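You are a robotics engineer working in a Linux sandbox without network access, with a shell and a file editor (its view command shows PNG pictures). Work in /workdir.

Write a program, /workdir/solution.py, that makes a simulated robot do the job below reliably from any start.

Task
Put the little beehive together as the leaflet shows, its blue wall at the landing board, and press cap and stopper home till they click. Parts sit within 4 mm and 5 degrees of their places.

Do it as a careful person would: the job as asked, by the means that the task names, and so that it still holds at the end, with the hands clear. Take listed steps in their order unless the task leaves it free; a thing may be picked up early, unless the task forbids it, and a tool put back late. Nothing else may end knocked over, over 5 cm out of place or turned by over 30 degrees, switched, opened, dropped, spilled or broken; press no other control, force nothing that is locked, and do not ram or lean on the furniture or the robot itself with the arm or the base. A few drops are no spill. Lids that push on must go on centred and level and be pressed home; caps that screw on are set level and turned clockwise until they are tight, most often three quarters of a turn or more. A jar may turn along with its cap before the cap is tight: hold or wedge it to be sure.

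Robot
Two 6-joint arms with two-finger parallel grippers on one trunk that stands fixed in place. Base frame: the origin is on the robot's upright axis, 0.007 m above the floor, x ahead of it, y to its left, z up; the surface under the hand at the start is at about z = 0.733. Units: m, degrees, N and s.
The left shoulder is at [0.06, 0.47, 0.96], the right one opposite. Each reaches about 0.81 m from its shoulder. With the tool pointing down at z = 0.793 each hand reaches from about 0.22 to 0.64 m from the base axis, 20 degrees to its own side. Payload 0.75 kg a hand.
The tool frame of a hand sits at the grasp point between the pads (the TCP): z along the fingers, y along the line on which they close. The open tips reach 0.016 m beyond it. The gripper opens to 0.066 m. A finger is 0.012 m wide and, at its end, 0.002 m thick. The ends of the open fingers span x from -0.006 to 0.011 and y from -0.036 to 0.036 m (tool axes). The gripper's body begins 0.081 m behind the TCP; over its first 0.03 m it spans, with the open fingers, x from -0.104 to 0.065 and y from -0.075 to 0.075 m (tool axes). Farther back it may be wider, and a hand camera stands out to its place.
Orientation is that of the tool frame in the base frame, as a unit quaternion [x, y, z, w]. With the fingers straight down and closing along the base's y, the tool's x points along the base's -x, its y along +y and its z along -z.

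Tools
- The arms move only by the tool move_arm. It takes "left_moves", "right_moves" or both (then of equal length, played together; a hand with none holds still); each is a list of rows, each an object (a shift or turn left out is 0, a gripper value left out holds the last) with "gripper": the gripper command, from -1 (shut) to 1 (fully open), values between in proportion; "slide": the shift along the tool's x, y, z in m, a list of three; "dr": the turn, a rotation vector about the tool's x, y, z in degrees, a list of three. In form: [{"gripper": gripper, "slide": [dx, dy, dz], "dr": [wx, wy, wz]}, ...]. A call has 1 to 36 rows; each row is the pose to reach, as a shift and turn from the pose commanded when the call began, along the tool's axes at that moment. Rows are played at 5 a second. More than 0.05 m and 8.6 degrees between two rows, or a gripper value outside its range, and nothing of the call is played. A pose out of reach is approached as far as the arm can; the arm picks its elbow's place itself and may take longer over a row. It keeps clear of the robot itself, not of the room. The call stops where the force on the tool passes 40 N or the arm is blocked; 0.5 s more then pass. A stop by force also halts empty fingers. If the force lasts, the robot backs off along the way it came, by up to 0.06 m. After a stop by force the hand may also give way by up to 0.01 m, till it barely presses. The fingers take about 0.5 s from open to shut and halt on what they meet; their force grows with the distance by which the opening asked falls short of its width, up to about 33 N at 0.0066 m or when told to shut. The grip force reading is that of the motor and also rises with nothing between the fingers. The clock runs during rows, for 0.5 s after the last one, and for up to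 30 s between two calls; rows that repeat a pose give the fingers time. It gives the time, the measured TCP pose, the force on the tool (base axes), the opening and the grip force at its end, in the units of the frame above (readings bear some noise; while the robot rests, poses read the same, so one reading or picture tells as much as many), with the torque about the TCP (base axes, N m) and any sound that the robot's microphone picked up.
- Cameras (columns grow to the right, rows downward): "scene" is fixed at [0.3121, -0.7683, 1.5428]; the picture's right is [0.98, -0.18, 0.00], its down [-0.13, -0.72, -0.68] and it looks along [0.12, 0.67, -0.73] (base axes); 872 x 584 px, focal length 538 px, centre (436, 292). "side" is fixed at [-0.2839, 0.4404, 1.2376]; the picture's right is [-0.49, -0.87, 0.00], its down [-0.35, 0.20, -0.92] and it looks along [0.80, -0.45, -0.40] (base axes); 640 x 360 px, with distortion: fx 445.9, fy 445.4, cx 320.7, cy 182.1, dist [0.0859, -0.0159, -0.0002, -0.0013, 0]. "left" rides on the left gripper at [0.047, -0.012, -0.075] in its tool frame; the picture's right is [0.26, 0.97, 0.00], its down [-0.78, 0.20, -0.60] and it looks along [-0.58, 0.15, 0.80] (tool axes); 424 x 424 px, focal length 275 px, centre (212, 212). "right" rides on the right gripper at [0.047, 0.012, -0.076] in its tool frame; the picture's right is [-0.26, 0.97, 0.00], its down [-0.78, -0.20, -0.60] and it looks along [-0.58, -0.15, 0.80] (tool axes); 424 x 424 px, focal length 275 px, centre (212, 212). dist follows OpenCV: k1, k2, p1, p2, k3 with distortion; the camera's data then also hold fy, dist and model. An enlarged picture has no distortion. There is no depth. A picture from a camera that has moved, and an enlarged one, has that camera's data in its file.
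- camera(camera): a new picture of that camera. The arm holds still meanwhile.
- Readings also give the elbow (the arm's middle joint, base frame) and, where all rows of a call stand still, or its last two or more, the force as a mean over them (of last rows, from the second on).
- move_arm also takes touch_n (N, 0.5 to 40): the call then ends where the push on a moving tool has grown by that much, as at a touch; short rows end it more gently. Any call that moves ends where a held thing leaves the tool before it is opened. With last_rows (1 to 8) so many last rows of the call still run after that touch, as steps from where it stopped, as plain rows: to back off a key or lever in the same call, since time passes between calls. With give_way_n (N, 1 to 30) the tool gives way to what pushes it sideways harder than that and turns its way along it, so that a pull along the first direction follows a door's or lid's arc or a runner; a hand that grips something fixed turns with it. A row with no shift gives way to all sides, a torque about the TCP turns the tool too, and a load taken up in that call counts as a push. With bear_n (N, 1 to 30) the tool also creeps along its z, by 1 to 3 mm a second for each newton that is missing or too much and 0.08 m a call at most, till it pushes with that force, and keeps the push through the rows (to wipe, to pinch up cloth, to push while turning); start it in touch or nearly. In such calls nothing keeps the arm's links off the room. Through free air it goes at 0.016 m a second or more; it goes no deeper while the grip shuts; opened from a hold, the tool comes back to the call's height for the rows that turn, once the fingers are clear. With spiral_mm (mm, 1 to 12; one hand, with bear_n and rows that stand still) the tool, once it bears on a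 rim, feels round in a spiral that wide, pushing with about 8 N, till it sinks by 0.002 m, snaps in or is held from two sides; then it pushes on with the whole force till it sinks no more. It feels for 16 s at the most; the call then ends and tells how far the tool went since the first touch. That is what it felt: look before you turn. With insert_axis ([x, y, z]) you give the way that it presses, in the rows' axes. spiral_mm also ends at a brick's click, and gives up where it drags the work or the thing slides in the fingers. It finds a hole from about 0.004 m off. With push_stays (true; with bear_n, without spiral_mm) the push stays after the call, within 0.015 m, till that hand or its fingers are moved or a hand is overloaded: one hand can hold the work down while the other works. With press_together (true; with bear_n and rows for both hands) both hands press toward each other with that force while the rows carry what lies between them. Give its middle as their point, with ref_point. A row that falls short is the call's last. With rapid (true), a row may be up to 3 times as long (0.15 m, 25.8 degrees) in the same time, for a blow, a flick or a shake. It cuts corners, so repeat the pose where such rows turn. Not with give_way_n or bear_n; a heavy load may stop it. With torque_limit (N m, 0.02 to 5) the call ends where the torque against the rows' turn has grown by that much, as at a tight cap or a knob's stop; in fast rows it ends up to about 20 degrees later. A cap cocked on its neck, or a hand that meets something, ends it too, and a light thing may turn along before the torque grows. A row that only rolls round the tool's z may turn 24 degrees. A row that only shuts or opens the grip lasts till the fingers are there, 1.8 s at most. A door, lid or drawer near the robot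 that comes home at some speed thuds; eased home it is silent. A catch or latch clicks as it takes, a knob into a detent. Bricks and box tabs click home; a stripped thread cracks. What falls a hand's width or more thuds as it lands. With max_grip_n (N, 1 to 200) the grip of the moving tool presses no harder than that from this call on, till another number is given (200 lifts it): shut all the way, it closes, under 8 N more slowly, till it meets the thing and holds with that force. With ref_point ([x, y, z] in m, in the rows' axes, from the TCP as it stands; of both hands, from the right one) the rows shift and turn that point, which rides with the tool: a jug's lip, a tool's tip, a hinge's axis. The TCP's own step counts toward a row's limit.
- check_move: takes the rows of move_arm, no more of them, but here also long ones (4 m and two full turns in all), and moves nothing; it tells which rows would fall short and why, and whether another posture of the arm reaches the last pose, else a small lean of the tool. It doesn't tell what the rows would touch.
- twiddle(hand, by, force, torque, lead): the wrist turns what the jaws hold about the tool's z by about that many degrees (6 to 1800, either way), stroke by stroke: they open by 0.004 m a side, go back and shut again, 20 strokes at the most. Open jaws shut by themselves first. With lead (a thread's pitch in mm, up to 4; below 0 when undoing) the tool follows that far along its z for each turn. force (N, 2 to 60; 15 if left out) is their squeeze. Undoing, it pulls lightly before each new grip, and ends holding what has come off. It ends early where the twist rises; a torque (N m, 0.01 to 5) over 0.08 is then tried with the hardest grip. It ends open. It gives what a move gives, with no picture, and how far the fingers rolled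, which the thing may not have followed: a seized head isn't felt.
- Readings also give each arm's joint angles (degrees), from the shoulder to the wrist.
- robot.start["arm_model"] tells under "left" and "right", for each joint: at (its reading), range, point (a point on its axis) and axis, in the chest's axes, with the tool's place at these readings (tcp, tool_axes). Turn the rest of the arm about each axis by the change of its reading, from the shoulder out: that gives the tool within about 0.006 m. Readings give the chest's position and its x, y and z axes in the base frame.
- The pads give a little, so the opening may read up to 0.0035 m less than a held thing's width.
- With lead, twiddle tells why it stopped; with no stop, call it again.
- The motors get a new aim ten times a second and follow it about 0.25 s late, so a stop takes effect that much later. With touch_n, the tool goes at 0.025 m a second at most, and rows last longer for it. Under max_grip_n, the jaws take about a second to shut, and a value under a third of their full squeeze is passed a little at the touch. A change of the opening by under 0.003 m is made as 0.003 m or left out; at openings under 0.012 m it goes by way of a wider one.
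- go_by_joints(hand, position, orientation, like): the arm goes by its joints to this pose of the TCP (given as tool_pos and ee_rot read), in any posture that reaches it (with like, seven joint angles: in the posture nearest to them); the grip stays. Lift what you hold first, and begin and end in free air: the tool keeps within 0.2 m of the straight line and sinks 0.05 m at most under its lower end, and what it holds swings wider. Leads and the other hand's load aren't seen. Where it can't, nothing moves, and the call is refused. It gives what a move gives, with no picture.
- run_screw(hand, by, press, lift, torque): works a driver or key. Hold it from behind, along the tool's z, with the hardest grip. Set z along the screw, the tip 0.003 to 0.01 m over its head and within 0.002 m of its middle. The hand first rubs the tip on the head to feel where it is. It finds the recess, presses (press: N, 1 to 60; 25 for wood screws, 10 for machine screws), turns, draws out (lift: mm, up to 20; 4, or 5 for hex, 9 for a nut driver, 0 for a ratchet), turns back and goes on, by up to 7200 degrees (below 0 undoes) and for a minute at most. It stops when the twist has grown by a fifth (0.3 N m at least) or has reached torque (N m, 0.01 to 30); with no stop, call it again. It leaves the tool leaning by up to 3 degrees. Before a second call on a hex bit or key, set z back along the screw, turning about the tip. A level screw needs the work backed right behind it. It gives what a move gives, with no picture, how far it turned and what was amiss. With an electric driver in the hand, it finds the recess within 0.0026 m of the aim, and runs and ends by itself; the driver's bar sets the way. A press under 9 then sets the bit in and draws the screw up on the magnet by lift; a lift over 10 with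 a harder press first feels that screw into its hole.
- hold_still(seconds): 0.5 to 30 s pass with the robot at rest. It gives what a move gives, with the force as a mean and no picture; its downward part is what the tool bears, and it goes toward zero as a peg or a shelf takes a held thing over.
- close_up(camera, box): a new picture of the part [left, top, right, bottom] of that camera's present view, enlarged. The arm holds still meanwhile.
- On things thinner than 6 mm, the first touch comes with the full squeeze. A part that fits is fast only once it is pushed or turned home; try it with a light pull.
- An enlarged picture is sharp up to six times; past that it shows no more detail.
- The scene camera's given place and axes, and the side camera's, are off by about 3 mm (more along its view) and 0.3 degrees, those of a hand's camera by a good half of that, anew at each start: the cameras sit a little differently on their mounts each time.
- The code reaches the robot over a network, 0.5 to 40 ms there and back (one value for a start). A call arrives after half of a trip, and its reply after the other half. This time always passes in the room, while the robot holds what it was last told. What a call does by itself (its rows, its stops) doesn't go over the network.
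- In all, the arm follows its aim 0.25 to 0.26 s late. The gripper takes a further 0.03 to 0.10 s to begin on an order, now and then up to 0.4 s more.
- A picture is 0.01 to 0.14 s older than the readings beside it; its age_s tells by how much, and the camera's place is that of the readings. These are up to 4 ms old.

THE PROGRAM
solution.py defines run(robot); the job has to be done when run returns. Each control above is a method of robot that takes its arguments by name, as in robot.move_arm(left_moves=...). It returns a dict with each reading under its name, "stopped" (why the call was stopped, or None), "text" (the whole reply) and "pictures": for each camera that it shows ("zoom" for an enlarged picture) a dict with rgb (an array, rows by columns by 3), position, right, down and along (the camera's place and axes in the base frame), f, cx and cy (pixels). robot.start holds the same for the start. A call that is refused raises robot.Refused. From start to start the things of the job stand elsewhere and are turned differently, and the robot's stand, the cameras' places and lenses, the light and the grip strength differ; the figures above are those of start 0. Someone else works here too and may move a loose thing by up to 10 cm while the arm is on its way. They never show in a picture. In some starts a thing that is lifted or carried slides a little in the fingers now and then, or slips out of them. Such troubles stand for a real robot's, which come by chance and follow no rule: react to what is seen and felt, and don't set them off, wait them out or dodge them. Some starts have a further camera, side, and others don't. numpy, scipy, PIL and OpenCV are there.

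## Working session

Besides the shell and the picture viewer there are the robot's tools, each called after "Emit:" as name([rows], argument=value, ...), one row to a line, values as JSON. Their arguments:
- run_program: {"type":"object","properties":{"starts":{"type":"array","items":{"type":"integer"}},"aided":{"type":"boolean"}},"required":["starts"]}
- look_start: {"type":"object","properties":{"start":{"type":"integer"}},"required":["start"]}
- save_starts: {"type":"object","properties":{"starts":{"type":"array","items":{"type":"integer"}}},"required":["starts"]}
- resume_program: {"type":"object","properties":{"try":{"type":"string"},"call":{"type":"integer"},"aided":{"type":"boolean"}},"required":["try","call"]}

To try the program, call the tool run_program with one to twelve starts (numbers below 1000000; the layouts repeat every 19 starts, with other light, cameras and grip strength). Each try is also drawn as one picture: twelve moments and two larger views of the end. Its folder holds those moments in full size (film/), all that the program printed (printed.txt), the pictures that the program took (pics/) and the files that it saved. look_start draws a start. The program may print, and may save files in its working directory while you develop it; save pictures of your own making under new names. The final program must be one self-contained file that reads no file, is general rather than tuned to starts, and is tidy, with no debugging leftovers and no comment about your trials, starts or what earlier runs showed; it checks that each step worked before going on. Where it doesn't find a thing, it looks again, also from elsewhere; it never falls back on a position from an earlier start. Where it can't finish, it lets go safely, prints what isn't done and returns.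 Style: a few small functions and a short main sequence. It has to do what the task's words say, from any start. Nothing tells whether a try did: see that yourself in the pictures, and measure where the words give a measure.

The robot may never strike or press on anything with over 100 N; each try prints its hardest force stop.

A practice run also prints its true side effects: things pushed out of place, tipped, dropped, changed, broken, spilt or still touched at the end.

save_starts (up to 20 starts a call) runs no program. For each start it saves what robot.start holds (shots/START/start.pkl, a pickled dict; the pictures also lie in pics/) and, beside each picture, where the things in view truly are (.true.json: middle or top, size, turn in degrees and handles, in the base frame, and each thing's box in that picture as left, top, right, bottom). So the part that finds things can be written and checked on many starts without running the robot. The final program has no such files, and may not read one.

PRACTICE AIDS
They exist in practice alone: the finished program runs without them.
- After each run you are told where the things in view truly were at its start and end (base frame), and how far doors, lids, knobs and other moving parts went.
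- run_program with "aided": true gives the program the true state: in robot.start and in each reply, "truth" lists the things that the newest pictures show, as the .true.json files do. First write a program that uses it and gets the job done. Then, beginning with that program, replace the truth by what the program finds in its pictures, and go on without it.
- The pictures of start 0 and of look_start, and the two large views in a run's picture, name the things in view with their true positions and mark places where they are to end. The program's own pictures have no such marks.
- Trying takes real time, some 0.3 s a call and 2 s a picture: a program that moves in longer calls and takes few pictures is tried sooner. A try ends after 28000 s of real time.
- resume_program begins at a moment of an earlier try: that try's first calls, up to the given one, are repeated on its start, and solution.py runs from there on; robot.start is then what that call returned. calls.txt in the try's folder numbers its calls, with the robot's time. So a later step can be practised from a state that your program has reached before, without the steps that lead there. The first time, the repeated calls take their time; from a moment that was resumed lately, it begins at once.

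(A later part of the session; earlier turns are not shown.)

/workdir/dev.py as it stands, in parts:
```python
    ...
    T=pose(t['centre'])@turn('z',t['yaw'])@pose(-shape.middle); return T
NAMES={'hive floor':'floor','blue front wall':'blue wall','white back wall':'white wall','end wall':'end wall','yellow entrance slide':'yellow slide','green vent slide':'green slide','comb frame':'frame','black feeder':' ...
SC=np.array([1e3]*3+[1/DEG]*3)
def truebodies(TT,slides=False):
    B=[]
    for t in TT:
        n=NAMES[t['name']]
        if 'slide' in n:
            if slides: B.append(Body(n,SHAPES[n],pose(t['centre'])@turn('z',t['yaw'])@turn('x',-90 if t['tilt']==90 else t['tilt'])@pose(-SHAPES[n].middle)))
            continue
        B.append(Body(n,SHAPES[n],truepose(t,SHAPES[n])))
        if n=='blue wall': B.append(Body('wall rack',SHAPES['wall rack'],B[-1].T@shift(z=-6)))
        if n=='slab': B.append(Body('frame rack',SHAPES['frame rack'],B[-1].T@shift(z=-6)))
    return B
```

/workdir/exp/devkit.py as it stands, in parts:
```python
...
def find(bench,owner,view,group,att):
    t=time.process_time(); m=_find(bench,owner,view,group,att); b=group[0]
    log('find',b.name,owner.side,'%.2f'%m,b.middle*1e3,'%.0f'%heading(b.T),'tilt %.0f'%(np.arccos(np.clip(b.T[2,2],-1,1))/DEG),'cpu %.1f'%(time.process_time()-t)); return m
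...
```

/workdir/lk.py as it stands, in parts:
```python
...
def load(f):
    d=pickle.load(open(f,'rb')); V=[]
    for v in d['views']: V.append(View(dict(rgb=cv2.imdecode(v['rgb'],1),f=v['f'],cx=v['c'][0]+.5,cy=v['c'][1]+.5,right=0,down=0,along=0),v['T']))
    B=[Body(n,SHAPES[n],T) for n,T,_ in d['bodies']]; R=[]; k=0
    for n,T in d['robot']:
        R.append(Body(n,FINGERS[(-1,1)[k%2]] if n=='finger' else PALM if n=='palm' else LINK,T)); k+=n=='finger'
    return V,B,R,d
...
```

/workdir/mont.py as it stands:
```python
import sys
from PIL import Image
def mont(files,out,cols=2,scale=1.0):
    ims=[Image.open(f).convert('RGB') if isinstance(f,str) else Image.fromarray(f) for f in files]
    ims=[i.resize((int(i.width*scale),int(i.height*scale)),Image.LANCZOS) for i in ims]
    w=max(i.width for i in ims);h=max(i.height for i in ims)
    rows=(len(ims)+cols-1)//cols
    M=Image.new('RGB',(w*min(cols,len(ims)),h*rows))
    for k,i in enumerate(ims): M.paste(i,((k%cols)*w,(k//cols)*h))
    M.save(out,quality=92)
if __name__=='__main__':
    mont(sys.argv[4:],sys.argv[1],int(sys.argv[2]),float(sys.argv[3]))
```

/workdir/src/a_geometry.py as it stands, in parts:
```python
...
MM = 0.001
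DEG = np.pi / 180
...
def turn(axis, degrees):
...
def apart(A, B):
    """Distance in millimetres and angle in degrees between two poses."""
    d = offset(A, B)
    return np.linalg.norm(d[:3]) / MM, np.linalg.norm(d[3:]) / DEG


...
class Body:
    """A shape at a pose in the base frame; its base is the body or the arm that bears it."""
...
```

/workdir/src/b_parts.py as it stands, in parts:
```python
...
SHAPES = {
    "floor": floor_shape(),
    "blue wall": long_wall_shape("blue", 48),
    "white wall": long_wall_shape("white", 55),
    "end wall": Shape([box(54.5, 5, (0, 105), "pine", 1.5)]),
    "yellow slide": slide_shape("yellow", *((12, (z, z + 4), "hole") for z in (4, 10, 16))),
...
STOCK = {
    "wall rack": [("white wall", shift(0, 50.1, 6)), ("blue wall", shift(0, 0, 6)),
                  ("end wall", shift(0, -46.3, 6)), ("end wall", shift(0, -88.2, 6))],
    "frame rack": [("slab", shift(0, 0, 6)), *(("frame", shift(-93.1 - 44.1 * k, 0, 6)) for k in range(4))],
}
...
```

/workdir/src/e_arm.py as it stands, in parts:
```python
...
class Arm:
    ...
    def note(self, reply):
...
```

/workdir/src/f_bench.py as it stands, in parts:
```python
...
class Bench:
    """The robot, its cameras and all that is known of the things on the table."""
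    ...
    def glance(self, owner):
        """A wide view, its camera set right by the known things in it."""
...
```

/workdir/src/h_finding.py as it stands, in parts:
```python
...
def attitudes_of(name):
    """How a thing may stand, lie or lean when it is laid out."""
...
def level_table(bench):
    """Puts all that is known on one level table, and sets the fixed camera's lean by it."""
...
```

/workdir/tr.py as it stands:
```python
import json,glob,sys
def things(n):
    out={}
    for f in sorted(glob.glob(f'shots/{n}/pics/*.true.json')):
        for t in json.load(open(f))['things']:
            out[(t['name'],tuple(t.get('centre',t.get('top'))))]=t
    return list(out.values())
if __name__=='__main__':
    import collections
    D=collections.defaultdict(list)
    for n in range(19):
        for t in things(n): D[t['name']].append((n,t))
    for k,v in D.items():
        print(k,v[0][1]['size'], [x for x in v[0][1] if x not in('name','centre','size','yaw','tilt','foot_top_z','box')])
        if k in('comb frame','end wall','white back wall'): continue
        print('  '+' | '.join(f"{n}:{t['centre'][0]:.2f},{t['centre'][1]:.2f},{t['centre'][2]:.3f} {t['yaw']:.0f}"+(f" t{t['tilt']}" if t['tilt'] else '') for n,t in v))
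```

Emit:
run_program(starts=[95,96,97,98,99,100,101,102,103,104], aided=true)

```text
start 95: the program ran to its end; ended at 34 s after 81 calls; force stops 0; side effects: none; picture: runs/022_start95/film.png
truly, at the start (base frame, m): hive floor middle [0.588, -0.032, 0.816], turned -81.0 degrees; blue front wall middle [0.584, 0.265, 0.807], turned -83.0 degrees; white back wall middle [0.634, 0.272, 0.807], turned -83.0 degrees; end wall middle [0.539, 0.26, 0.807], turned -83.0 degrees; end wall middle [0.497, 0.254, 0.807], turned -83.0 degrees; yellow entrance slide middle [0.432, -0.069, 0.767], turned -85.0 degrees; green vent slide middle [0.382, -0.2, 0.752], turned 178.0 degrees; comb frame middle [0.338, 0.377, 0.797], turned -81.0 degrees; comb frame middle [0.345, 0.333, 0.797], turned -81.0 degrees; comb frame middle [0.352, 0.29, 0.797], turned -81.0 degrees; comb frame middle [0.359, 0.247, 0.797], turned -81.0 degrees; black feeder middle [0.366, 0.2, 0.797], turned -81.0 degrees; sugar slab middle [0.373, 0.155, 0.792], turned -81.0 degrees; crown board middle [0.467, -0.388, 0.76], turned -95.0 degrees; queen cage middle [0.439, 0.104, 0.783], turned 11.0 degrees; hive roof middle [0.695, -0.36, 0.782], turned -91.0 degrees
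truly, at the end (base frame, m): hive floor middle [0.588, -0.032, 0.816], turned -81.0 degrees; blue front wall middle [0.584, 0.265, 0.807], turned -83.0 degrees; white back wall middle [0.634, 0.272, 0.807], turned -83.0 degrees; end wall middle [0.539, 0.26, 0.807], turned -83.0 degrees; end wall middle [0.497, 0.254, 0.807], turned -83.0 degrees; yellow entrance slide middle [0.432, -0.069, 0.767], turned -85.0 degrees; green vent slide middle [0.382, -0.2, 0.752], turned 178.0 degrees; comb frame middle [0.338, 0.377, 0.797], turned -81.0 degrees; comb frame middle [0.345, 0.333, 0.797], turned -81.0 degrees; comb frame middle [0.352, 0.29, 0.797], turned -81.0 degrees; comb frame middle [0.359, 0.247, 0.797], turned -81.0 degrees; black feeder middle [0.366, 0.2, 0.797], turned -81.0 degrees; sugar slab middle [0.373, 0.155, 0.792], turned -81.0 degrees; crown board middle [0.467, -0.388, 0.76], turned -95.0 degrees; queen cage middle [0.439, 0.104, 0.783], turned 11.0 degrees; hive roof middle [0.695, -0.36, 0.782], turned -91.0 degrees

start 96: the program ran to its end; ended at 33 s after 76 calls; force stops 0; side effects: none; picture: runs/022_start96/film.png
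truly, at the start (base frame, m): hive floor middle [0.597, 0.237, 0.802], turned -86.0 degrees; blue front wall middle [0.569, 0.512, 0.793], turned -70.0 degrees; white back wall middle [0.616, 0.529, 0.793], turned -70.0 degrees; end wall middle [0.526, 0.496, 0.793], turned -70.0 degrees; end wall middle [0.487, 0.482, 0.793], turned -70.0 degrees; yellow entrance slide middle [0.383, -0.024, 0.738], turned 63.0 degrees; green vent slide middle [0.479, 0.088, 0.738], turned -163.0 degrees; comb frame middle [0.299, 0.531, 0.783], turned -70.0 degrees; comb frame middle [0.314, 0.49, 0.783], turned -70.0 degrees; comb frame middle [0.329, 0.449, 0.783], turned -70.0 degrees; comb frame middle [0.345, 0.408, 0.783], turned -70.0 degrees; black feeder middle [0.361, 0.363, 0.783], turned -70.0 degrees; sugar slab middle [0.377, 0.32, 0.779], turned -70.0 degrees; crown board middle [0.471, -0.195, 0.746], turned -97.0 degrees; queen cage middle [0.457, 0.179, 0.77], turned 165.0 degrees; hive roof middle [0.646, -0.07, 0.769], turned -77.0 degrees
truly, at the end (base frame, m): hive floor middle [0.597, 0.237, 0.802], turned -86.0 degrees; blue front wall middle [0.569, 0.512, 0.793], turned -70.0 degrees; white back wall middle [0.616, 0.529, 0.793], turned -70.0 degrees; end wall middle [0.526, 0.496, 0.793], turned -70.0 degrees; end wall middle [0.487, 0.482, 0.793], turned -70.0 degrees; yellow entrance slide middle [0.383, -0.024, 0.738], turned 63.0 degrees; green vent slide middle [0.479, 0.088, 0.738], turned -163.0 degrees; comb frame middle [0.299, 0.531, 0.783], turned -70.0 degrees; comb frame middle [0.314, 0.49, 0.783], turned -70.0 degrees; comb frame middle [0.329, 0.449, 0.783], turned -70.0 degrees; comb frame middle [0.345, 0.408, 0.783], turned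 -70.0 degrees; black feeder middle [0.361, 0.363, 0.783], turned -70.0 degrees; sugar slab middle [0.377, 0.32, 0.779], turned -70.0 degrees; crown board middle [0.471, -0.195, 0.746], turned -97.0 degrees; queen cage middle [0.457, 0.179, 0.77], turned 165.0 degrees; hive roof middle [0.646, -0.07, 0.769], turned -77.0 degrees

start 97: the program ran to its end; ended at 33 s after 75 calls; force stops 0; side effects: none; picture: runs/022_start97/film.png
truly, at the start (base frame, m): hive floor middle [0.547, -0.325, 0.802], turned 78.0 degrees; blue front wall middle [0.633, -0.023, 0.793], turned -88.0 degrees; white back wall middle [0.683, -0.022, 0.793], turned -88.0 degrees; end wall middle [0.587, -0.025, 0.793], turned -88.0 degrees; end wall middle [0.545, -0.026, 0.793], turned -88.0 degrees; yellow entrance slide middle [0.344, -0.403, 0.738], turned 160.0 degrees; green vent slide middle [0.415, -0.266, 0.738], turned -98.0 degrees; comb frame middle [0.407, 0.186, 0.783], turned -95.0 degrees; comb frame middle [0.403, 0.142, 0.783], turned -95.0 degrees; comb frame middle [0.4, 0.098, 0.783], turned -95.0 degrees; comb frame middle [0.396, 0.055, 0.783], turned -95.0 degrees; black feeder middle [0.392, 0.008, 0.783], turned -95.0 degrees; sugar slab middle [0.388, -0.038, 0.779], turned -95.0 degrees; crown board middle [0.336, -0.582, 0.746], turned -98.0 degrees; queen cage middle [0.472, -0.154, 0.77], turned 105.0 degrees; hive roof middle [0.527, -0.672, 0.769], turned -103.0 degrees
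truly, at the end (base frame, m): hive floor middle [0.547, -0.325, 0.802], turned 78.0 degrees; blue front wall middle [0.633, -0.023, 0.793], turned -88.0 degrees; white back wall middle [0.683, -0.022, 0.793], turned -88.0 degrees; end wall middle [0.587, -0.025, 0.793], turned -88.0 degrees; end wall middle [0.545, -0.026, 0.793], turned -88.0 degrees; yellow entrance slide middle [0.344, -0.403, 0.738], turned 160.0 degrees; green vent slide middle [0.415, -0.266, 0.738], turned -98.0 degrees; comb frame middle [0.407, 0.186, 0.783], turned -95.0 degrees; comb frame middle [0.403, 0.142, 0.783], turned -95.0 degrees; comb frame middle [0.4, 0.098, 0.783], turned -95.0 degrees; comb frame middle [0.396, 0.055, 0.783], turned -95.0 degrees; black feeder middle [0.392, 0.008, 0.783], turned -95.0 degrees; sugar slab middle [0.388, -0.038, 0.779], turned -95.0 degrees; crown board middle [0.336, -0.582, 0.746], turned -98.0 degrees; queen cage middle [0.472, -0.154, 0.77], turned 105.0 degrees; hive roof middle [0.527, -0.672, 0.769], turned -103.0 degrees

start 98: the program ran to its end; ended at 34 s after 80 calls; force stops 0; side effects: none; picture: runs/022_start98/film.png
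truly, at the start (base frame, m): hive floor middle [0.564, -0.085, 0.807], turned -106.0 degrees; blue front wall middle [0.655, 0.182, 0.798], turned -95.0 degrees; white back wall middle [0.705, 0.178, 0.798], turned -95.0 degrees; end wall middle [0.609, 0.186, 0.798], turned -95.0 degrees; end wall middle [0.568, 0.19, 0.798], turned -95.0 degrees; yellow entrance slide middle [0.406, -0.113, 0.743], turned 157.0 degrees; green vent slide middle [0.331, -0.03, 0.785], turned -98.0 degrees; comb frame middle [0.483, 0.328, 0.788], turned -104.0 degrees; comb frame middle [0.472, 0.285, 0.788], turned -104.0 degrees; comb frame middle [0.461, 0.243, 0.788], turned -104.0 degrees; comb frame middle [0.45, 0.2, 0.788], turned -104.0 degrees; black feeder middle [0.556, 0.422, 0.782], turned -48.0 degrees; sugar slab middle [0.427, 0.11, 0.784], turned -104.0 degrees; crown board middle [0.293, -0.352, 0.751], turned -103.0 degrees; queen cage middle [0.275, -0.206, 0.775], turned 87.0 degrees; hive roof middle [0.519, -0.394, 0.774], turned -131.0 degrees
truly, at the end (base frame, m): hive floor middle [0.564, -0.085, 0.807], turned -106.0 degrees; blue front wall middle [0.655, 0.182, 0.798], turned -95.0 degrees; white back wall middle [0.705, 0.178, 0.798], turned -95.0 degrees; end wall middle [0.609, 0.186, 0.798], turned -95.0 degrees; end wall middle [0.568, 0.19, 0.798], turned -95.0 degrees; yellow entrance slide middle [0.406, -0.113, 0.743], turned 157.0 degrees; green vent slide middle [0.331, -0.03, 0.785], turned -98.0 degrees; comb frame middle [0.483, 0.328, 0.788], turned -104.0 degrees; comb frame middle [0.472, 0.285, 0.788], turned -104.0 degrees; comb frame middle [0.461, 0.243, 0.788], turned -104.0 degrees; comb frame middle [0.45, 0.2, 0.788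], turned -104.0 degrees; black feeder middle [0.556, 0.422, 0.782], turned -48.0 degrees; sugar slab middle [0.427, 0.11, 0.784], turned -104.0 degrees; crown board middle [0.293, -0.352, 0.751], turned -103.0 degrees; queen cage middle [0.275, -0.206, 0.775], turned 87.0 degrees; hive roof middle [0.519, -0.394, 0.774], turned -131.0 degrees

start 99: the program ran to its end; ended at 33 s after 80 calls; force stops 0; side effects: none; picture: runs/022_start99/film.png
truly, at the start (base frame, m): hive floor middle [0.557, -0.064, 0.811], turned -86.0 degrees; blue front wall middle [0.606, 0.207, 0.802], turned -78.0 degrees; white back wall middle [0.655, 0.218, 0.802], turned -78.0 degrees; end wall middle [0.561, 0.197, 0.802], turned -78.0 degrees; end wall middle [0.52, 0.188, 0.802], turned -78.0 degrees; yellow entrance slide middle [0.451, -0.142, 0.747], turned 97.0 degrees; green vent slide middle [0.377, -0.229, 0.747], turned 148.0 degrees; comb frame middle [0.376, 0.353, 0.792], turned -86.0 degrees; comb frame middle [0.379, 0.309, 0.792], turned -86.0 degrees; comb frame middle [0.382, 0.265, 0.792], turned -86.0 degrees; comb frame middle [0.385, 0.221, 0.792], turned -86.0 degrees; black feeder middle [0.388, 0.175, 0.792], turned -86.0 degrees; sugar slab middle [0.391, 0.129, 0.788], turned -86.0 degrees; crown board middle [0.406, -0.411, 0.755], turned -90.0 degrees; queen cage middle [0.713, -0.127, 0.779], turned 139.0 degrees; hive roof middle [0.639, -0.433, 0.778], turned 169.0 degrees
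truly, at the end (base frame, m): hive floor middle [0.557, -0.064, 0.811], turned -86.0 degrees; blue front wall middle [0.606, 0.207, 0.802], turned -78.0 degrees; white back wall middle [0.655, 0.218, 0.802], turned -78.0 degrees; end wall middle [0.561, 0.197, 0.802], turned -78.0 degrees; end wall middle [0.52, 0.188, 0.802], turned -78.0 degrees; yellow entrance slide middle [0.451, -0.142, 0.747], turned 97.0 degrees; green vent slide middle [0.377, -0.229, 0.747], turned 148.0 degrees; comb frame middle [0.376, 0.353, 0.792], turned -86.0 degrees; comb frame middle [0.379, 0.309, 0.792], turned -86.0 degrees; comb frame middle [0.382, 0.265, 0.792], turned -86.0 degrees; comb frame middle [0.385, 0.221, 0.792], turned -86.0 degrees; black feeder middle [0.388, 0.175, 0.792], turned -86.0 degrees; sugar slab middle [0.391, 0.129, 0.788], turned -86.0 degrees; crown board middle [0.406, -0.411, 0.755], turned -90.0 degrees; queen cage middle [0.713, -0.127, 0.779], turned 139.0 degrees; hive roof middle [0.639, -0.433, 0.778], turned 169.0 degrees

start 100: the program ran to its end; ended at 34 s after 79 calls; force stops 0; side effects: none; picture: runs/022_start100/film.png
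truly, at the start (base frame, m): hive floor middle [0.608, -0.164, 0.815], turned -77.0 degrees; blue front wall middle [0.667, 0.112, 0.806], turned -118.0 degrees; white back wall middle [0.711, 0.088, 0.806], turned -118.0 degrees; end wall middle [0.626, 0.133, 0.806], turned -118.0 degrees; end wall middle [0.589, 0.153, 0.806], turned -118.0 degrees; yellow entrance slide middle [0.421, -0.314, 0.756], turned -129.0 degrees; green vent slide middle [0.331, -0.127, 0.766], turned 62.0 degrees; comb frame middle [0.458, 0.269, 0.796], turned -102.0 degrees; comb frame middle [0.449, 0.225, 0.796], turned -102.0 degrees; comb frame middle [0.44, 0.182, 0.796], turned -102.0 degrees; comb frame middle [0.431, 0.139, 0.796], turned -102.0 degrees; black feeder middle [0.474, 0.354, 0.79], turned -136.0 degrees; sugar slab middle [0.412, 0.048, 0.792], turned -102.0 degrees; crown board middle [0.358, -0.556, 0.759], turned -94.0 degrees; queen cage middle [0.437, -0.175, 0.783], turned 110.0 degrees; hive roof middle [0.577, -0.522, 0.782], turned -110.0 degrees
truly, at the end (base frame, m): hive floor middle [0.608, -0.164, 0.815], turned -77.0 degrees; blue front wall middle [0.667, 0.112, 0.806], turned -118.0 degrees; white back wall middle [0.711, 0.088, 0.806], turned -118.0 degrees; end wall middle [0.626, 0.133, 0.806], turned -118.0 degrees; end wall middle [0.589, 0.153, 0.806], turned -118.0 degrees; yellow entrance slide middle [0.421, -0.314, 0.756], turned -129.0 degrees; green vent slide middle [0.331, -0.127, 0.766], turned 62.0 degrees; comb frame middle [0.458, 0.269, 0.796], turned -102.0 degrees; comb frame middle [0.449, 0.225, 0.796], turned -102.0 degrees; comb frame middle [0.44, 0.182, 0.796], turned -102.0 degrees; comb frame middle [0.431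, 0.139, 0.796], turned -102.0 degrees; black feeder middle [0.474, 0.354, 0.79], turned -136.0 degrees; sugar slab middle [0.412, 0.048, 0.792], turned -102.0 degrees; crown board middle [0.358, -0.556, 0.759], turned -94.0 degrees; queen cage middle [0.437, -0.175, 0.783], turned 110.0 degrees; hive roof middle [0.577, -0.522, 0.782], turned -110.0 degrees

start 101: the program ran to its end; ended at 31 s after 77 calls; force stops 0; side effects: none; picture: runs/022_start101/film.png
truly, at the start (base frame, m): hive floor middle [0.581, -0.172, 0.811], turned -14.0 degrees; blue front wall middle [0.649, 0.095, 0.802], turned -121.0 degrees; white back wall middle [0.692, 0.069, 0.802], turned -121.0 degrees; end wall middle [0.61, 0.119, 0.802], turned -121.0 degrees; end wall middle [0.574, 0.141, 0.802], turned -121.0 degrees; yellow entrance slide middle [0.331, -0.064, 0.747], turned 154.0 degrees; green vent slide middle [0.43, -0.068, 0.763], turned -95.0 degrees; comb frame middle [0.454, 0.29, 0.792], turned -105.0 degrees; comb frame middle [0.443, 0.248, 0.792], turned -105.0 degrees; comb frame middle [0.432, 0.205, 0.792], turned -105.0 degrees; comb frame middle [0.42, 0.163, 0.792], turned -105.0 degrees; black feeder middle [0.409, 0.117, 0.792], turned -105.0 degrees; sugar slab middle [0.397, 0.073, 0.788], turned -105.0 degrees; crown board middle [0.316, -0.466, 0.755], turned -105.0 degrees; queen cage middle [0.302, -0.189, 0.779], turned -14.0 degrees; hive roof middle [0.51, -0.503, 0.778], turned -94.0 degrees
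truly, at the end (base frame, m): hive floor middle [0.581, -0.172, 0.811], turned -14.0 degrees; blue front wall middle [0.649, 0.095, 0.802], turned -121.0 degrees; white back wall middle [0.692, 0.069, 0.802], turned -121.0 degrees; end wall middle [0.61, 0.119, 0.802], turned -121.0 degrees; end wall middle [0.574, 0.141, 0.802], turned -121.0 degrees; yellow entrance slide middle [0.331, -0.064, 0.747], turned 154.0 degrees; green vent slide middle [0.43, -0.068, 0.763], turned -95.0 degrees; comb frame middle [0.454, 0.29, 0.792], turned -105.0 degrees; comb frame middle [0.443, 0.248, 0.792], turned -105.0 degrees; comb frame middle [0.432, 0.205, 0.792], turned -105.0 degrees; comb frame middle [0.42, 0.163, 0.792], turned -105.0 degrees; black feeder middle [0.409, 0.117, 0.792], turned -105.0 degrees; sugar slab middle [0.397, 0.073, 0.788], turned -105.0 degrees; crown board middle [0.316, -0.466, 0.755], turned -105.0 degrees; queen cage middle [0.302, -0.189, 0.779], turned -14.0 degrees; hive roof middle [0.51, -0.503, 0.778], turned -94.0 degrees

start 102: the program ran to its end; ended at 32 s after 80 calls; force stops 0; side effects: none; picture: runs/022_start102/film.png
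truly, at the start (base frame, m): hive floor middle [0.607, -0.083, 0.806], turned -87.0 degrees; blue front wall middle [0.604, 0.178, 0.797], turned -82.0 degrees; white back wall middle [0.653, 0.185, 0.797], turned -82.0 degrees; end wall middle [0.558, 0.172, 0.797], turned -82.0 degrees; end wall middle [0.517, 0.166, 0.797], turned -82.0 degrees; yellow entrance slide middle [0.383, 0.046, 0.741], turned -63.0 degrees; green vent slide middle [0.509, -0.199, 0.754], turned -143.0 degrees; comb frame middle [0.392, 0.35, 0.787], turned -82.0 degrees; comb frame middle [0.399, 0.307, 0.787], turned -82.0 degrees; comb frame middle [0.405, 0.263, 0.787], turned -82.0 degrees; comb frame middle [0.411, 0.219, 0.787], turned -82.0 degrees; black feeder middle [0.418, 0.173, 0.787], turned -82.0 degrees; sugar slab middle [0.424, 0.127, 0.782], turned -82.0 degrees; crown board middle [0.458, -0.413, 0.75], turned -80.0 degrees; queen cage middle [0.469, -0.101, 0.773], turned -142.0 degrees; hive roof middle [0.668, -0.403, 0.772], turned -75.0 degrees
truly, at the end (base frame, m): hive floor middle [0.607, -0.083, 0.806], turned -87.0 degrees; blue front wall middle [0.604, 0.178, 0.797], turned -82.0 degrees; white back wall middle [0.653, 0.185, 0.797], turned -82.0 degrees; end wall middle [0.558, 0.172, 0.797], turned -82.0 degrees; end wall middle [0.517, 0.166, 0.797], turned -82.0 degrees; yellow entrance slide middle [0.383, 0.046, 0.741], turned -63.0 degrees; green vent slide middle [0.509, -0.199, 0.754], turned -143.0 degrees; comb frame middle [0.392, 0.35, 0.787], turned -82.0 degrees; comb frame middle [0.399, 0.307, 0.787], turned -82.0 degrees; comb frame middle [0.405, 0.263, 0.787], turned -82.0 degrees; comb frame middle [0.411, 0.219, 0.787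], turned -82.0 degrees; black feeder middle [0.418, 0.173, 0.787], turned -82.0 degrees; sugar slab middle [0.424, 0.127, 0.782], turned -82.0 degrees; crown board middle [0.458, -0.413, 0.75], turned -80.0 degrees; queen cage middle [0.469, -0.101, 0.773], turned -142.0 degrees; hive roof middle [0.668, -0.403, 0.772], turned -75.0 degrees

start 103: the program ran to its end; ended at 34 s after 81 calls; force stops 0; side effects: none; picture: runs/022_start103/film.png
truly, at the start (base frame, m): hive floor middle [0.627, -0.104, 0.81], turned -95.0 degrees; blue front wall middle [0.659, 0.184, 0.801], turned -93.0 degrees; white back wall middle [0.709, 0.181, 0.801], turned -93.0 degrees; end wall middle [0.613, 0.186, 0.801], turned -93.0 degrees; end wall middle [0.571, 0.188, 0.801], turned -93.0 degrees; yellow entrance slide middle [0.389, -0.208, 0.745], turned -158.0 degrees; green vent slide middle [0.354, -0.081, 0.745], turned -117.0 degrees; comb frame middle [0.42, 0.259, 0.791], turned -96.0 degrees; comb frame middle [0.415, 0.215, 0.791], turned -96.0 degrees; comb frame middle [0.41, 0.171, 0.791], turned -96.0 degrees; comb frame middle [0.406, 0.128, 0.791], turned -96.0 degrees; black feeder middle [0.4, 0.081, 0.791], turned -96.0 degrees; sugar slab middle [0.395, 0.035, 0.786], turned -96.0 degrees; crown board middle [0.426, -0.406, 0.754], turned -79.0 degrees; queen cage middle [0.474, -0.161, 0.777], turned -70.0 degrees; hive roof middle [0.653, -0.393, 0.776], turned -70.0 degrees
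truly, at the end (base frame, m): hive floor middle [0.627, -0.104, 0.81], turned -95.0 degrees; blue front wall middle [0.659, 0.184, 0.801], turned -93.0 degrees; white back wall middle [0.709, 0.181, 0.801], turned -93.0 degrees; end wall middle [0.613, 0.186, 0.801], turned -93.0 degrees; end wall middle [0.571, 0.188, 0.801], turned -93.0 degrees; yellow entrance slide middle [0.389, -0.208, 0.745], turned -158.0 degrees; green vent slide middle [0.354, -0.081, 0.745], turned -117.0 degrees; comb frame middle [0.42, 0.259, 0.791], turned -96.0 degrees; comb frame middle [0.415, 0.215, 0.791], turned -96.0 degrees; comb frame middle [0.41, 0.171, 0.791], turned -96.0 degrees; comb frame middle [0.406, 0.128, 0.791], turned -96.0 degrees; black feeder middle [0.4, 0.081, 0.791], turned -96.0 degrees; sugar slab middle [0.395, 0.035, 0.786], turned -96.0 degrees; crown board middle [0.426, -0.406, 0.754], turned -79.0 degrees; queen cage middle [0.474, -0.161, 0.777], turned -70.0 degrees; hive roof middle [0.653, -0.393, 0.776], turned -70.0 degrees

start 104: the program ran to its end; ended at 32 s after 81 calls; force stops 0; side effects: none; picture: runs/022_start104/film.png
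truly, at the start (base frame, m): hive floor middle [0.532, -0.164, 0.816], turned -109.0 degrees; blue front wall middle [0.633, 0.072, 0.807], turned -109.0 degrees; white back wall middle [0.681, 0.056, 0.807], turned -109.0 degrees; end wall middle [0.59, 0.087, 0.807], turned -109.0 degrees; end wall middle [0.55, 0.101, 0.807], turned -109.0 degrees; yellow entrance slide middle [0.393, -0.122, 0.752], turned -24.0 degrees; green vent slide middle [0.365, -0.301, 0.752], turned 48.0 degrees; comb frame middle [0.435, 0.247, 0.797], turned -101.0 degrees; comb frame middle [0.427, 0.204, 0.797], turned -101.0 degrees; comb frame middle [0.418, 0.161, 0.797], turned -101.0 degrees; comb frame middle [0.41, 0.117, 0.797], turned -101.0 degrees; black feeder middle [0.677, 0.261, 0.791], turned 108.0 degrees; sugar slab middle [0.392, 0.026, 0.793], turned -101.0 degrees; crown board middle [0.296, -0.394, 0.76], turned -102.0 degrees; queen cage middle [0.262, -0.119, 0.784], turned 6.0 degrees; hive roof middle [0.513, -0.447, 0.783], turned -100.0 degrees
truly, at the end (base frame, m): hive floor middle [0.532, -0.164, 0.816], turned -109.0 degrees; blue front wall middle [0.633, 0.072, 0.807], turned -109.0 degrees; white back wall middle [0.681, 0.056, 0.807], turned -109.0 degrees; end wall middle [0.59, 0.087, 0.807], turned -109.0 degrees; end wall middle [0.55, 0.101, 0.807], turned -109.0 degrees; yellow entrance slide middle [0.393, -0.122, 0.752], turned -24.0 degrees; green vent slide middle [0.365, -0.301, 0.752], turned 48.0 degrees; comb frame middle [0.435, 0.247, 0.797], turned -101.0 degrees; comb frame middle [0.427, 0.204, 0.797], turned -101.0 degrees; comb frame middle [0.418, 0.161, 0.797], turned -101.0 degrees; comb frame middle [0.41,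 0.117, 0.797], turned -101.0 degrees; black feeder middle [0.677, 0.261, 0.791], turned 108.0 degrees; sugar slab middle [0.392, 0.026, 0.793], turned -101.0 degrees; crown board middle [0.296, -0.394, 0.76], turned -102.0 degrees; queen cage middle [0.262, -0.119, 0.784], turned 6.0 degrees; hive roof middle [0.513, -0.447, 0.783], turned -100.0 degrees
```

```bash
cd /workdir; cat > rp.py <<'E'
"""offline replay of survey data"""
from dev import *
import dev,os
G=dev.__dict__; LAY=pickle.load(open('/workdir/v/lay.pkl','rb'))
dec=lambda p:{**p,'rgb':cv2.imdecode(p['rgb'],1)}
class Replay:
    def __init__(s,n):
        s.start,s.D=pickle.load(open(glob.glob(f'/workdir/runs/*_start{95+n}/data.pkl')[0],'rb')); s.start['pictures']={k:dec(p) for k,p in s.start['pictures'].items()}; s.n=n; s.shots=0
    def goto(s,bench,k):
        d=s.D[k]; s.k=k
        for a in bench.arms: a.note(d['reading'])
        s.pic=p=dec(d['pic']); s.K=K=4 if d['side']=='scene' else 3; s.big=cv2.resize(p['rgb'],None,fx=K,fy=K,interpolation=cv2.INTER_CUBIC)
        for t in map(dec,d['tiles']):
            a=p['f']*K/t['f']; M=np.array([[a,0,p['cx']*K-.5-a*(t['cx']-.5)],[0,a,p['cy']*K-.5-a*(t['cy']-.5)]])
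            cv2.warpAffine(t['rgb'],M,s.big.shape[1::-1],s.big,cv2.INTER_LINEAR,cv2.BORDER_TRANSPARENT)
        return {'scene':bench,'left':bench.arms[0],'right':bench.arms[1]}[d['side']]
    def camera(s,camera): return dict(pictures={camera:s.pic})
    def close_up(s,camera,box):
        p=s.pic; h,w=p['rgb'].shape[:2]; l,t,r,b=box; z=min(w/(r-l),h/(b-t)); s.shots+=1
        im=cv2.resize(s.big[t*s.K:b*s.K,l*s.K:r*s.K],None,fx=z/s.K,fy=z/s.K,interpolation=cv2.INTER_AREA if z<s.K else cv2.INTER_CUBIC)
        return dict(pictures={'zoom':{**p,'rgb':im,'f':p['f']*z,'cx':(p['cx']-l)*z,'cy':(p['cy']-t)*z}})
    def truth(s):
        B={b.name:b for b in truebodies(s.start['truth'],True)}
        for k,T in LAY[s.n].items(): B[k]=Body(k,SHAPES[k],T)
        return B
def outl(bench):
    for k in range(7): yield bench.robot.goto(bench,k)
G['outlooks']=outl
SYM={'roof':2,'feeder':2,'holder':2,'cage':0,'stopper':0,'cap':0}
def err(b,t):
    k=SYM.get(b.name,1); d=np.linalg.norm(b.middle-t.middle)/MM
    return d,(np.arccos(np.clip(b.T[:3,2]@t.T[:3,2],-1,1))/DEG if k==0 else min(apart(b.T@turn('z',360*j/k),t.T)[1] for j in range(k)))
E
cat > t7.py <<'E'
"""merit of every thing in every view; wrong ones marked"""
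from rp import *
NAMES_=("floor","roof","crown board","wall rack","frame rack","feeder","holder","yellow slide","green slide","cage","stopper","cap")
for n in map(int,sys.argv[1:]):
    if not glob.glob(f'runs/*_start{95+n}/data.pkl'): continue
    r=Replay(n); bench=Bench(r); TR=r.truth(); best={}; out={k:[] for k in NAMES_}; t=time.time()
    for owner in outl(bench):
        view=bench.glance(owner)
        for name in NAMES_:
            m0,old=best.get(name,(0,[]))
            if m0>0.2 and NAMES_.index(name)<5: continue
            g=Body(name,SHAPES[name],np.eye(4)); g=[g,*(Body(k,SHAPES[k],s,g) for k,s in STOCK.get(name,()))]
            bench.bodies=[b for b in bench.bodies if b not in old]
            m=find(bench,owner,view,g,attitudes_of(name))
            e=err(g[0],TR[name]) if name in TR else (0,0)
            out[name].append(('%d'%(100*m) if e[0]<14 and e[1]<15 else '~%d'%(100*m) if e[0]<25 else 'X%d'%(100*m)) if m>0.03 else '.')
            if m>max(m0,0.14): best[name]=(m,g)
            bench.bodies+=best.get(name,(0,[]))[1]
        if owner is bench: level_table(bench)
    print(n,'%.0fs dz %.1f'%(time.time()-t,(bench.table.T[2,3]-TR['floor'].T[2,3])/MM),'|'.join(k[:3]+' '+' '.join(v) for k,v in out.items()))
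E
export OMP_NUM_THREADS=1 OPENBLAS_NUM_THREADS=1; (python3 t7.py 0 1 2 3 4 > /tmp/a.txt 2>&1 & python3 t7.py 5 6 7 8 9 > /tmp/b.txt 2>&1; wait); cat /tmp/a.txt /tmp/b.txt
```

```text
0 24s dz 1.5 flo 32|roo 53|cro 54|wal 26|fra 26|fee X12 X6 X9 X12 ~10 29 X4|hol ~22 X8 ~15 ~45 X8 X22 ~22|yel 28 ~8 25 22 . X8 26|gre 41 36 36 34 . . 18|cag 36 . . 30 . 34 23|sto ~29 ~25 ~27 ~14 . . ~15|cap ~31 ~25 ~21 ~25 . . ~9
1 23s dz -0.9 flo 40|roo 55|cro 48|wal 38|fra 37|fee 46 X8 . X15 40 50 38|hol ~37 X4 . ~32 ~34 ~33 X7|yel 46 ~24 . 24 ~29 . 39|gre 53 X4 . X3 41 50 41|cag 44 X9 . 22 44 38 45|sto 34 . 10 ~25 . ~22 ~36|cap 31 ~24 22 ~25 . . ~28
2 26s dz -3.1 flo 43|roo 32|cro 50|wal 38|fra 15 . X5 27|fee X12 . X11 ~41 . X3 X13|hol ~38 ~38 ~29 39 X10 X8 X19|yel 39 53 31 ~9 . . 20|gre 36 41 32 51 . . 32|cag 45 38 37 32 . . 26|sto 38 . 34 11 . . 26|cap 37 26 28 . . . 18
3 24s dz -2.3 flo 36|roo 41|cro 39|wal 27|fra 26|fee 32 . X9 X9 10 20 22|hol 31 31 33 16 X13 X9 19|yel 30 X14 39 32 . . 22|gre . . . . . . X7|cag 44 37 39 X8 . . 28|sto 33 28 19 . . . 16|cap 26 18 19 . . . ~9
4 25s dz -12.6 flo 41|roo 59|cro 57|wal ~36|fra ~35|fee ~47 X5 X12 X9 X16 ~44 X12|hol X40 X33 X9 X20 X14 X9 X19|yel 41 36 32 28 . . .|gre 50 53 ~47 43 . . ~24|cag 41 X13 31 ~32 ~34 . ~23|sto X32 X29 X27 X30 . . X17|cap X42 X25 X25 X24 . . X28
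5 22s dz -5.7 flo 44|roo 47|cro 52|wal 36|fra 33|fee 31 X8 X11 X13 35 41 24|hol 19 41 32 42 X10 X13 22|yel 43 51 41 55 . . 20|gre 42 40 42 31 . . 30|cag 40 43 38 45 . . 22|sto 42 27 33 37 . . 25|cap 40 25 26 29 . . .
6 23s dz 0.4 flo 39|roo 57|cro 54|wal 42|fra 29|fee X14 X8 X13 35 . 15 X12|hol 24 40 17 34 X11 X11 17|yel 32 46 54 ~12 . . 8|gre 43 . . 33 . . 29|cag 42 47 52 X17 . . 35|sto 39 29 33 31 . . 38|cap 42 20 23 27 . . 25
7 24s dz -9.3 flo 43|roo 57|cro 50|wal 37|fra 33|fee 39 . X14 X14 . ~30 X7|hol 36 35 45 27 X12 X11 17|yel 34 48 . 18 50 X8 ~9|gre ~34 ~29 ~31 ~33 . . ~21|cag 39 . 35 34 . . 36|sto 35 33 32 36 . . 23|cap 30 23 27 24 . . .
8 26s dz -2.3 flo 39|roo 49|cro 53|wal 45|fra 35|fee 52 . . 31 X7 10 X14|hol 38 X16 X12 12 X6 X10 ~19|yel 26 43 32 X5 X6 X5 27|gre 37 35 31 31 . . ~25|cag 45 29 30 21 X3 . 17|sto 42 27 26 . . . 11|cap 44 18 17 14 . . 12
9 28s dz 0.4 flo 29|roo 34|cro 32|wal 30|fra 18 . . 39|fee 32 X4 X11 25 25 ~42 X14|hol X7 X41 X45 X18 X10 X8 X29|yel 36 37 28 27 . X19 15|gre 47 44 42 42 X3 . 29|cag 36 38 37 X18 . . X14|sto X33 . X23 X25 . . X9|cap 21 19 19 23 . . 13
```

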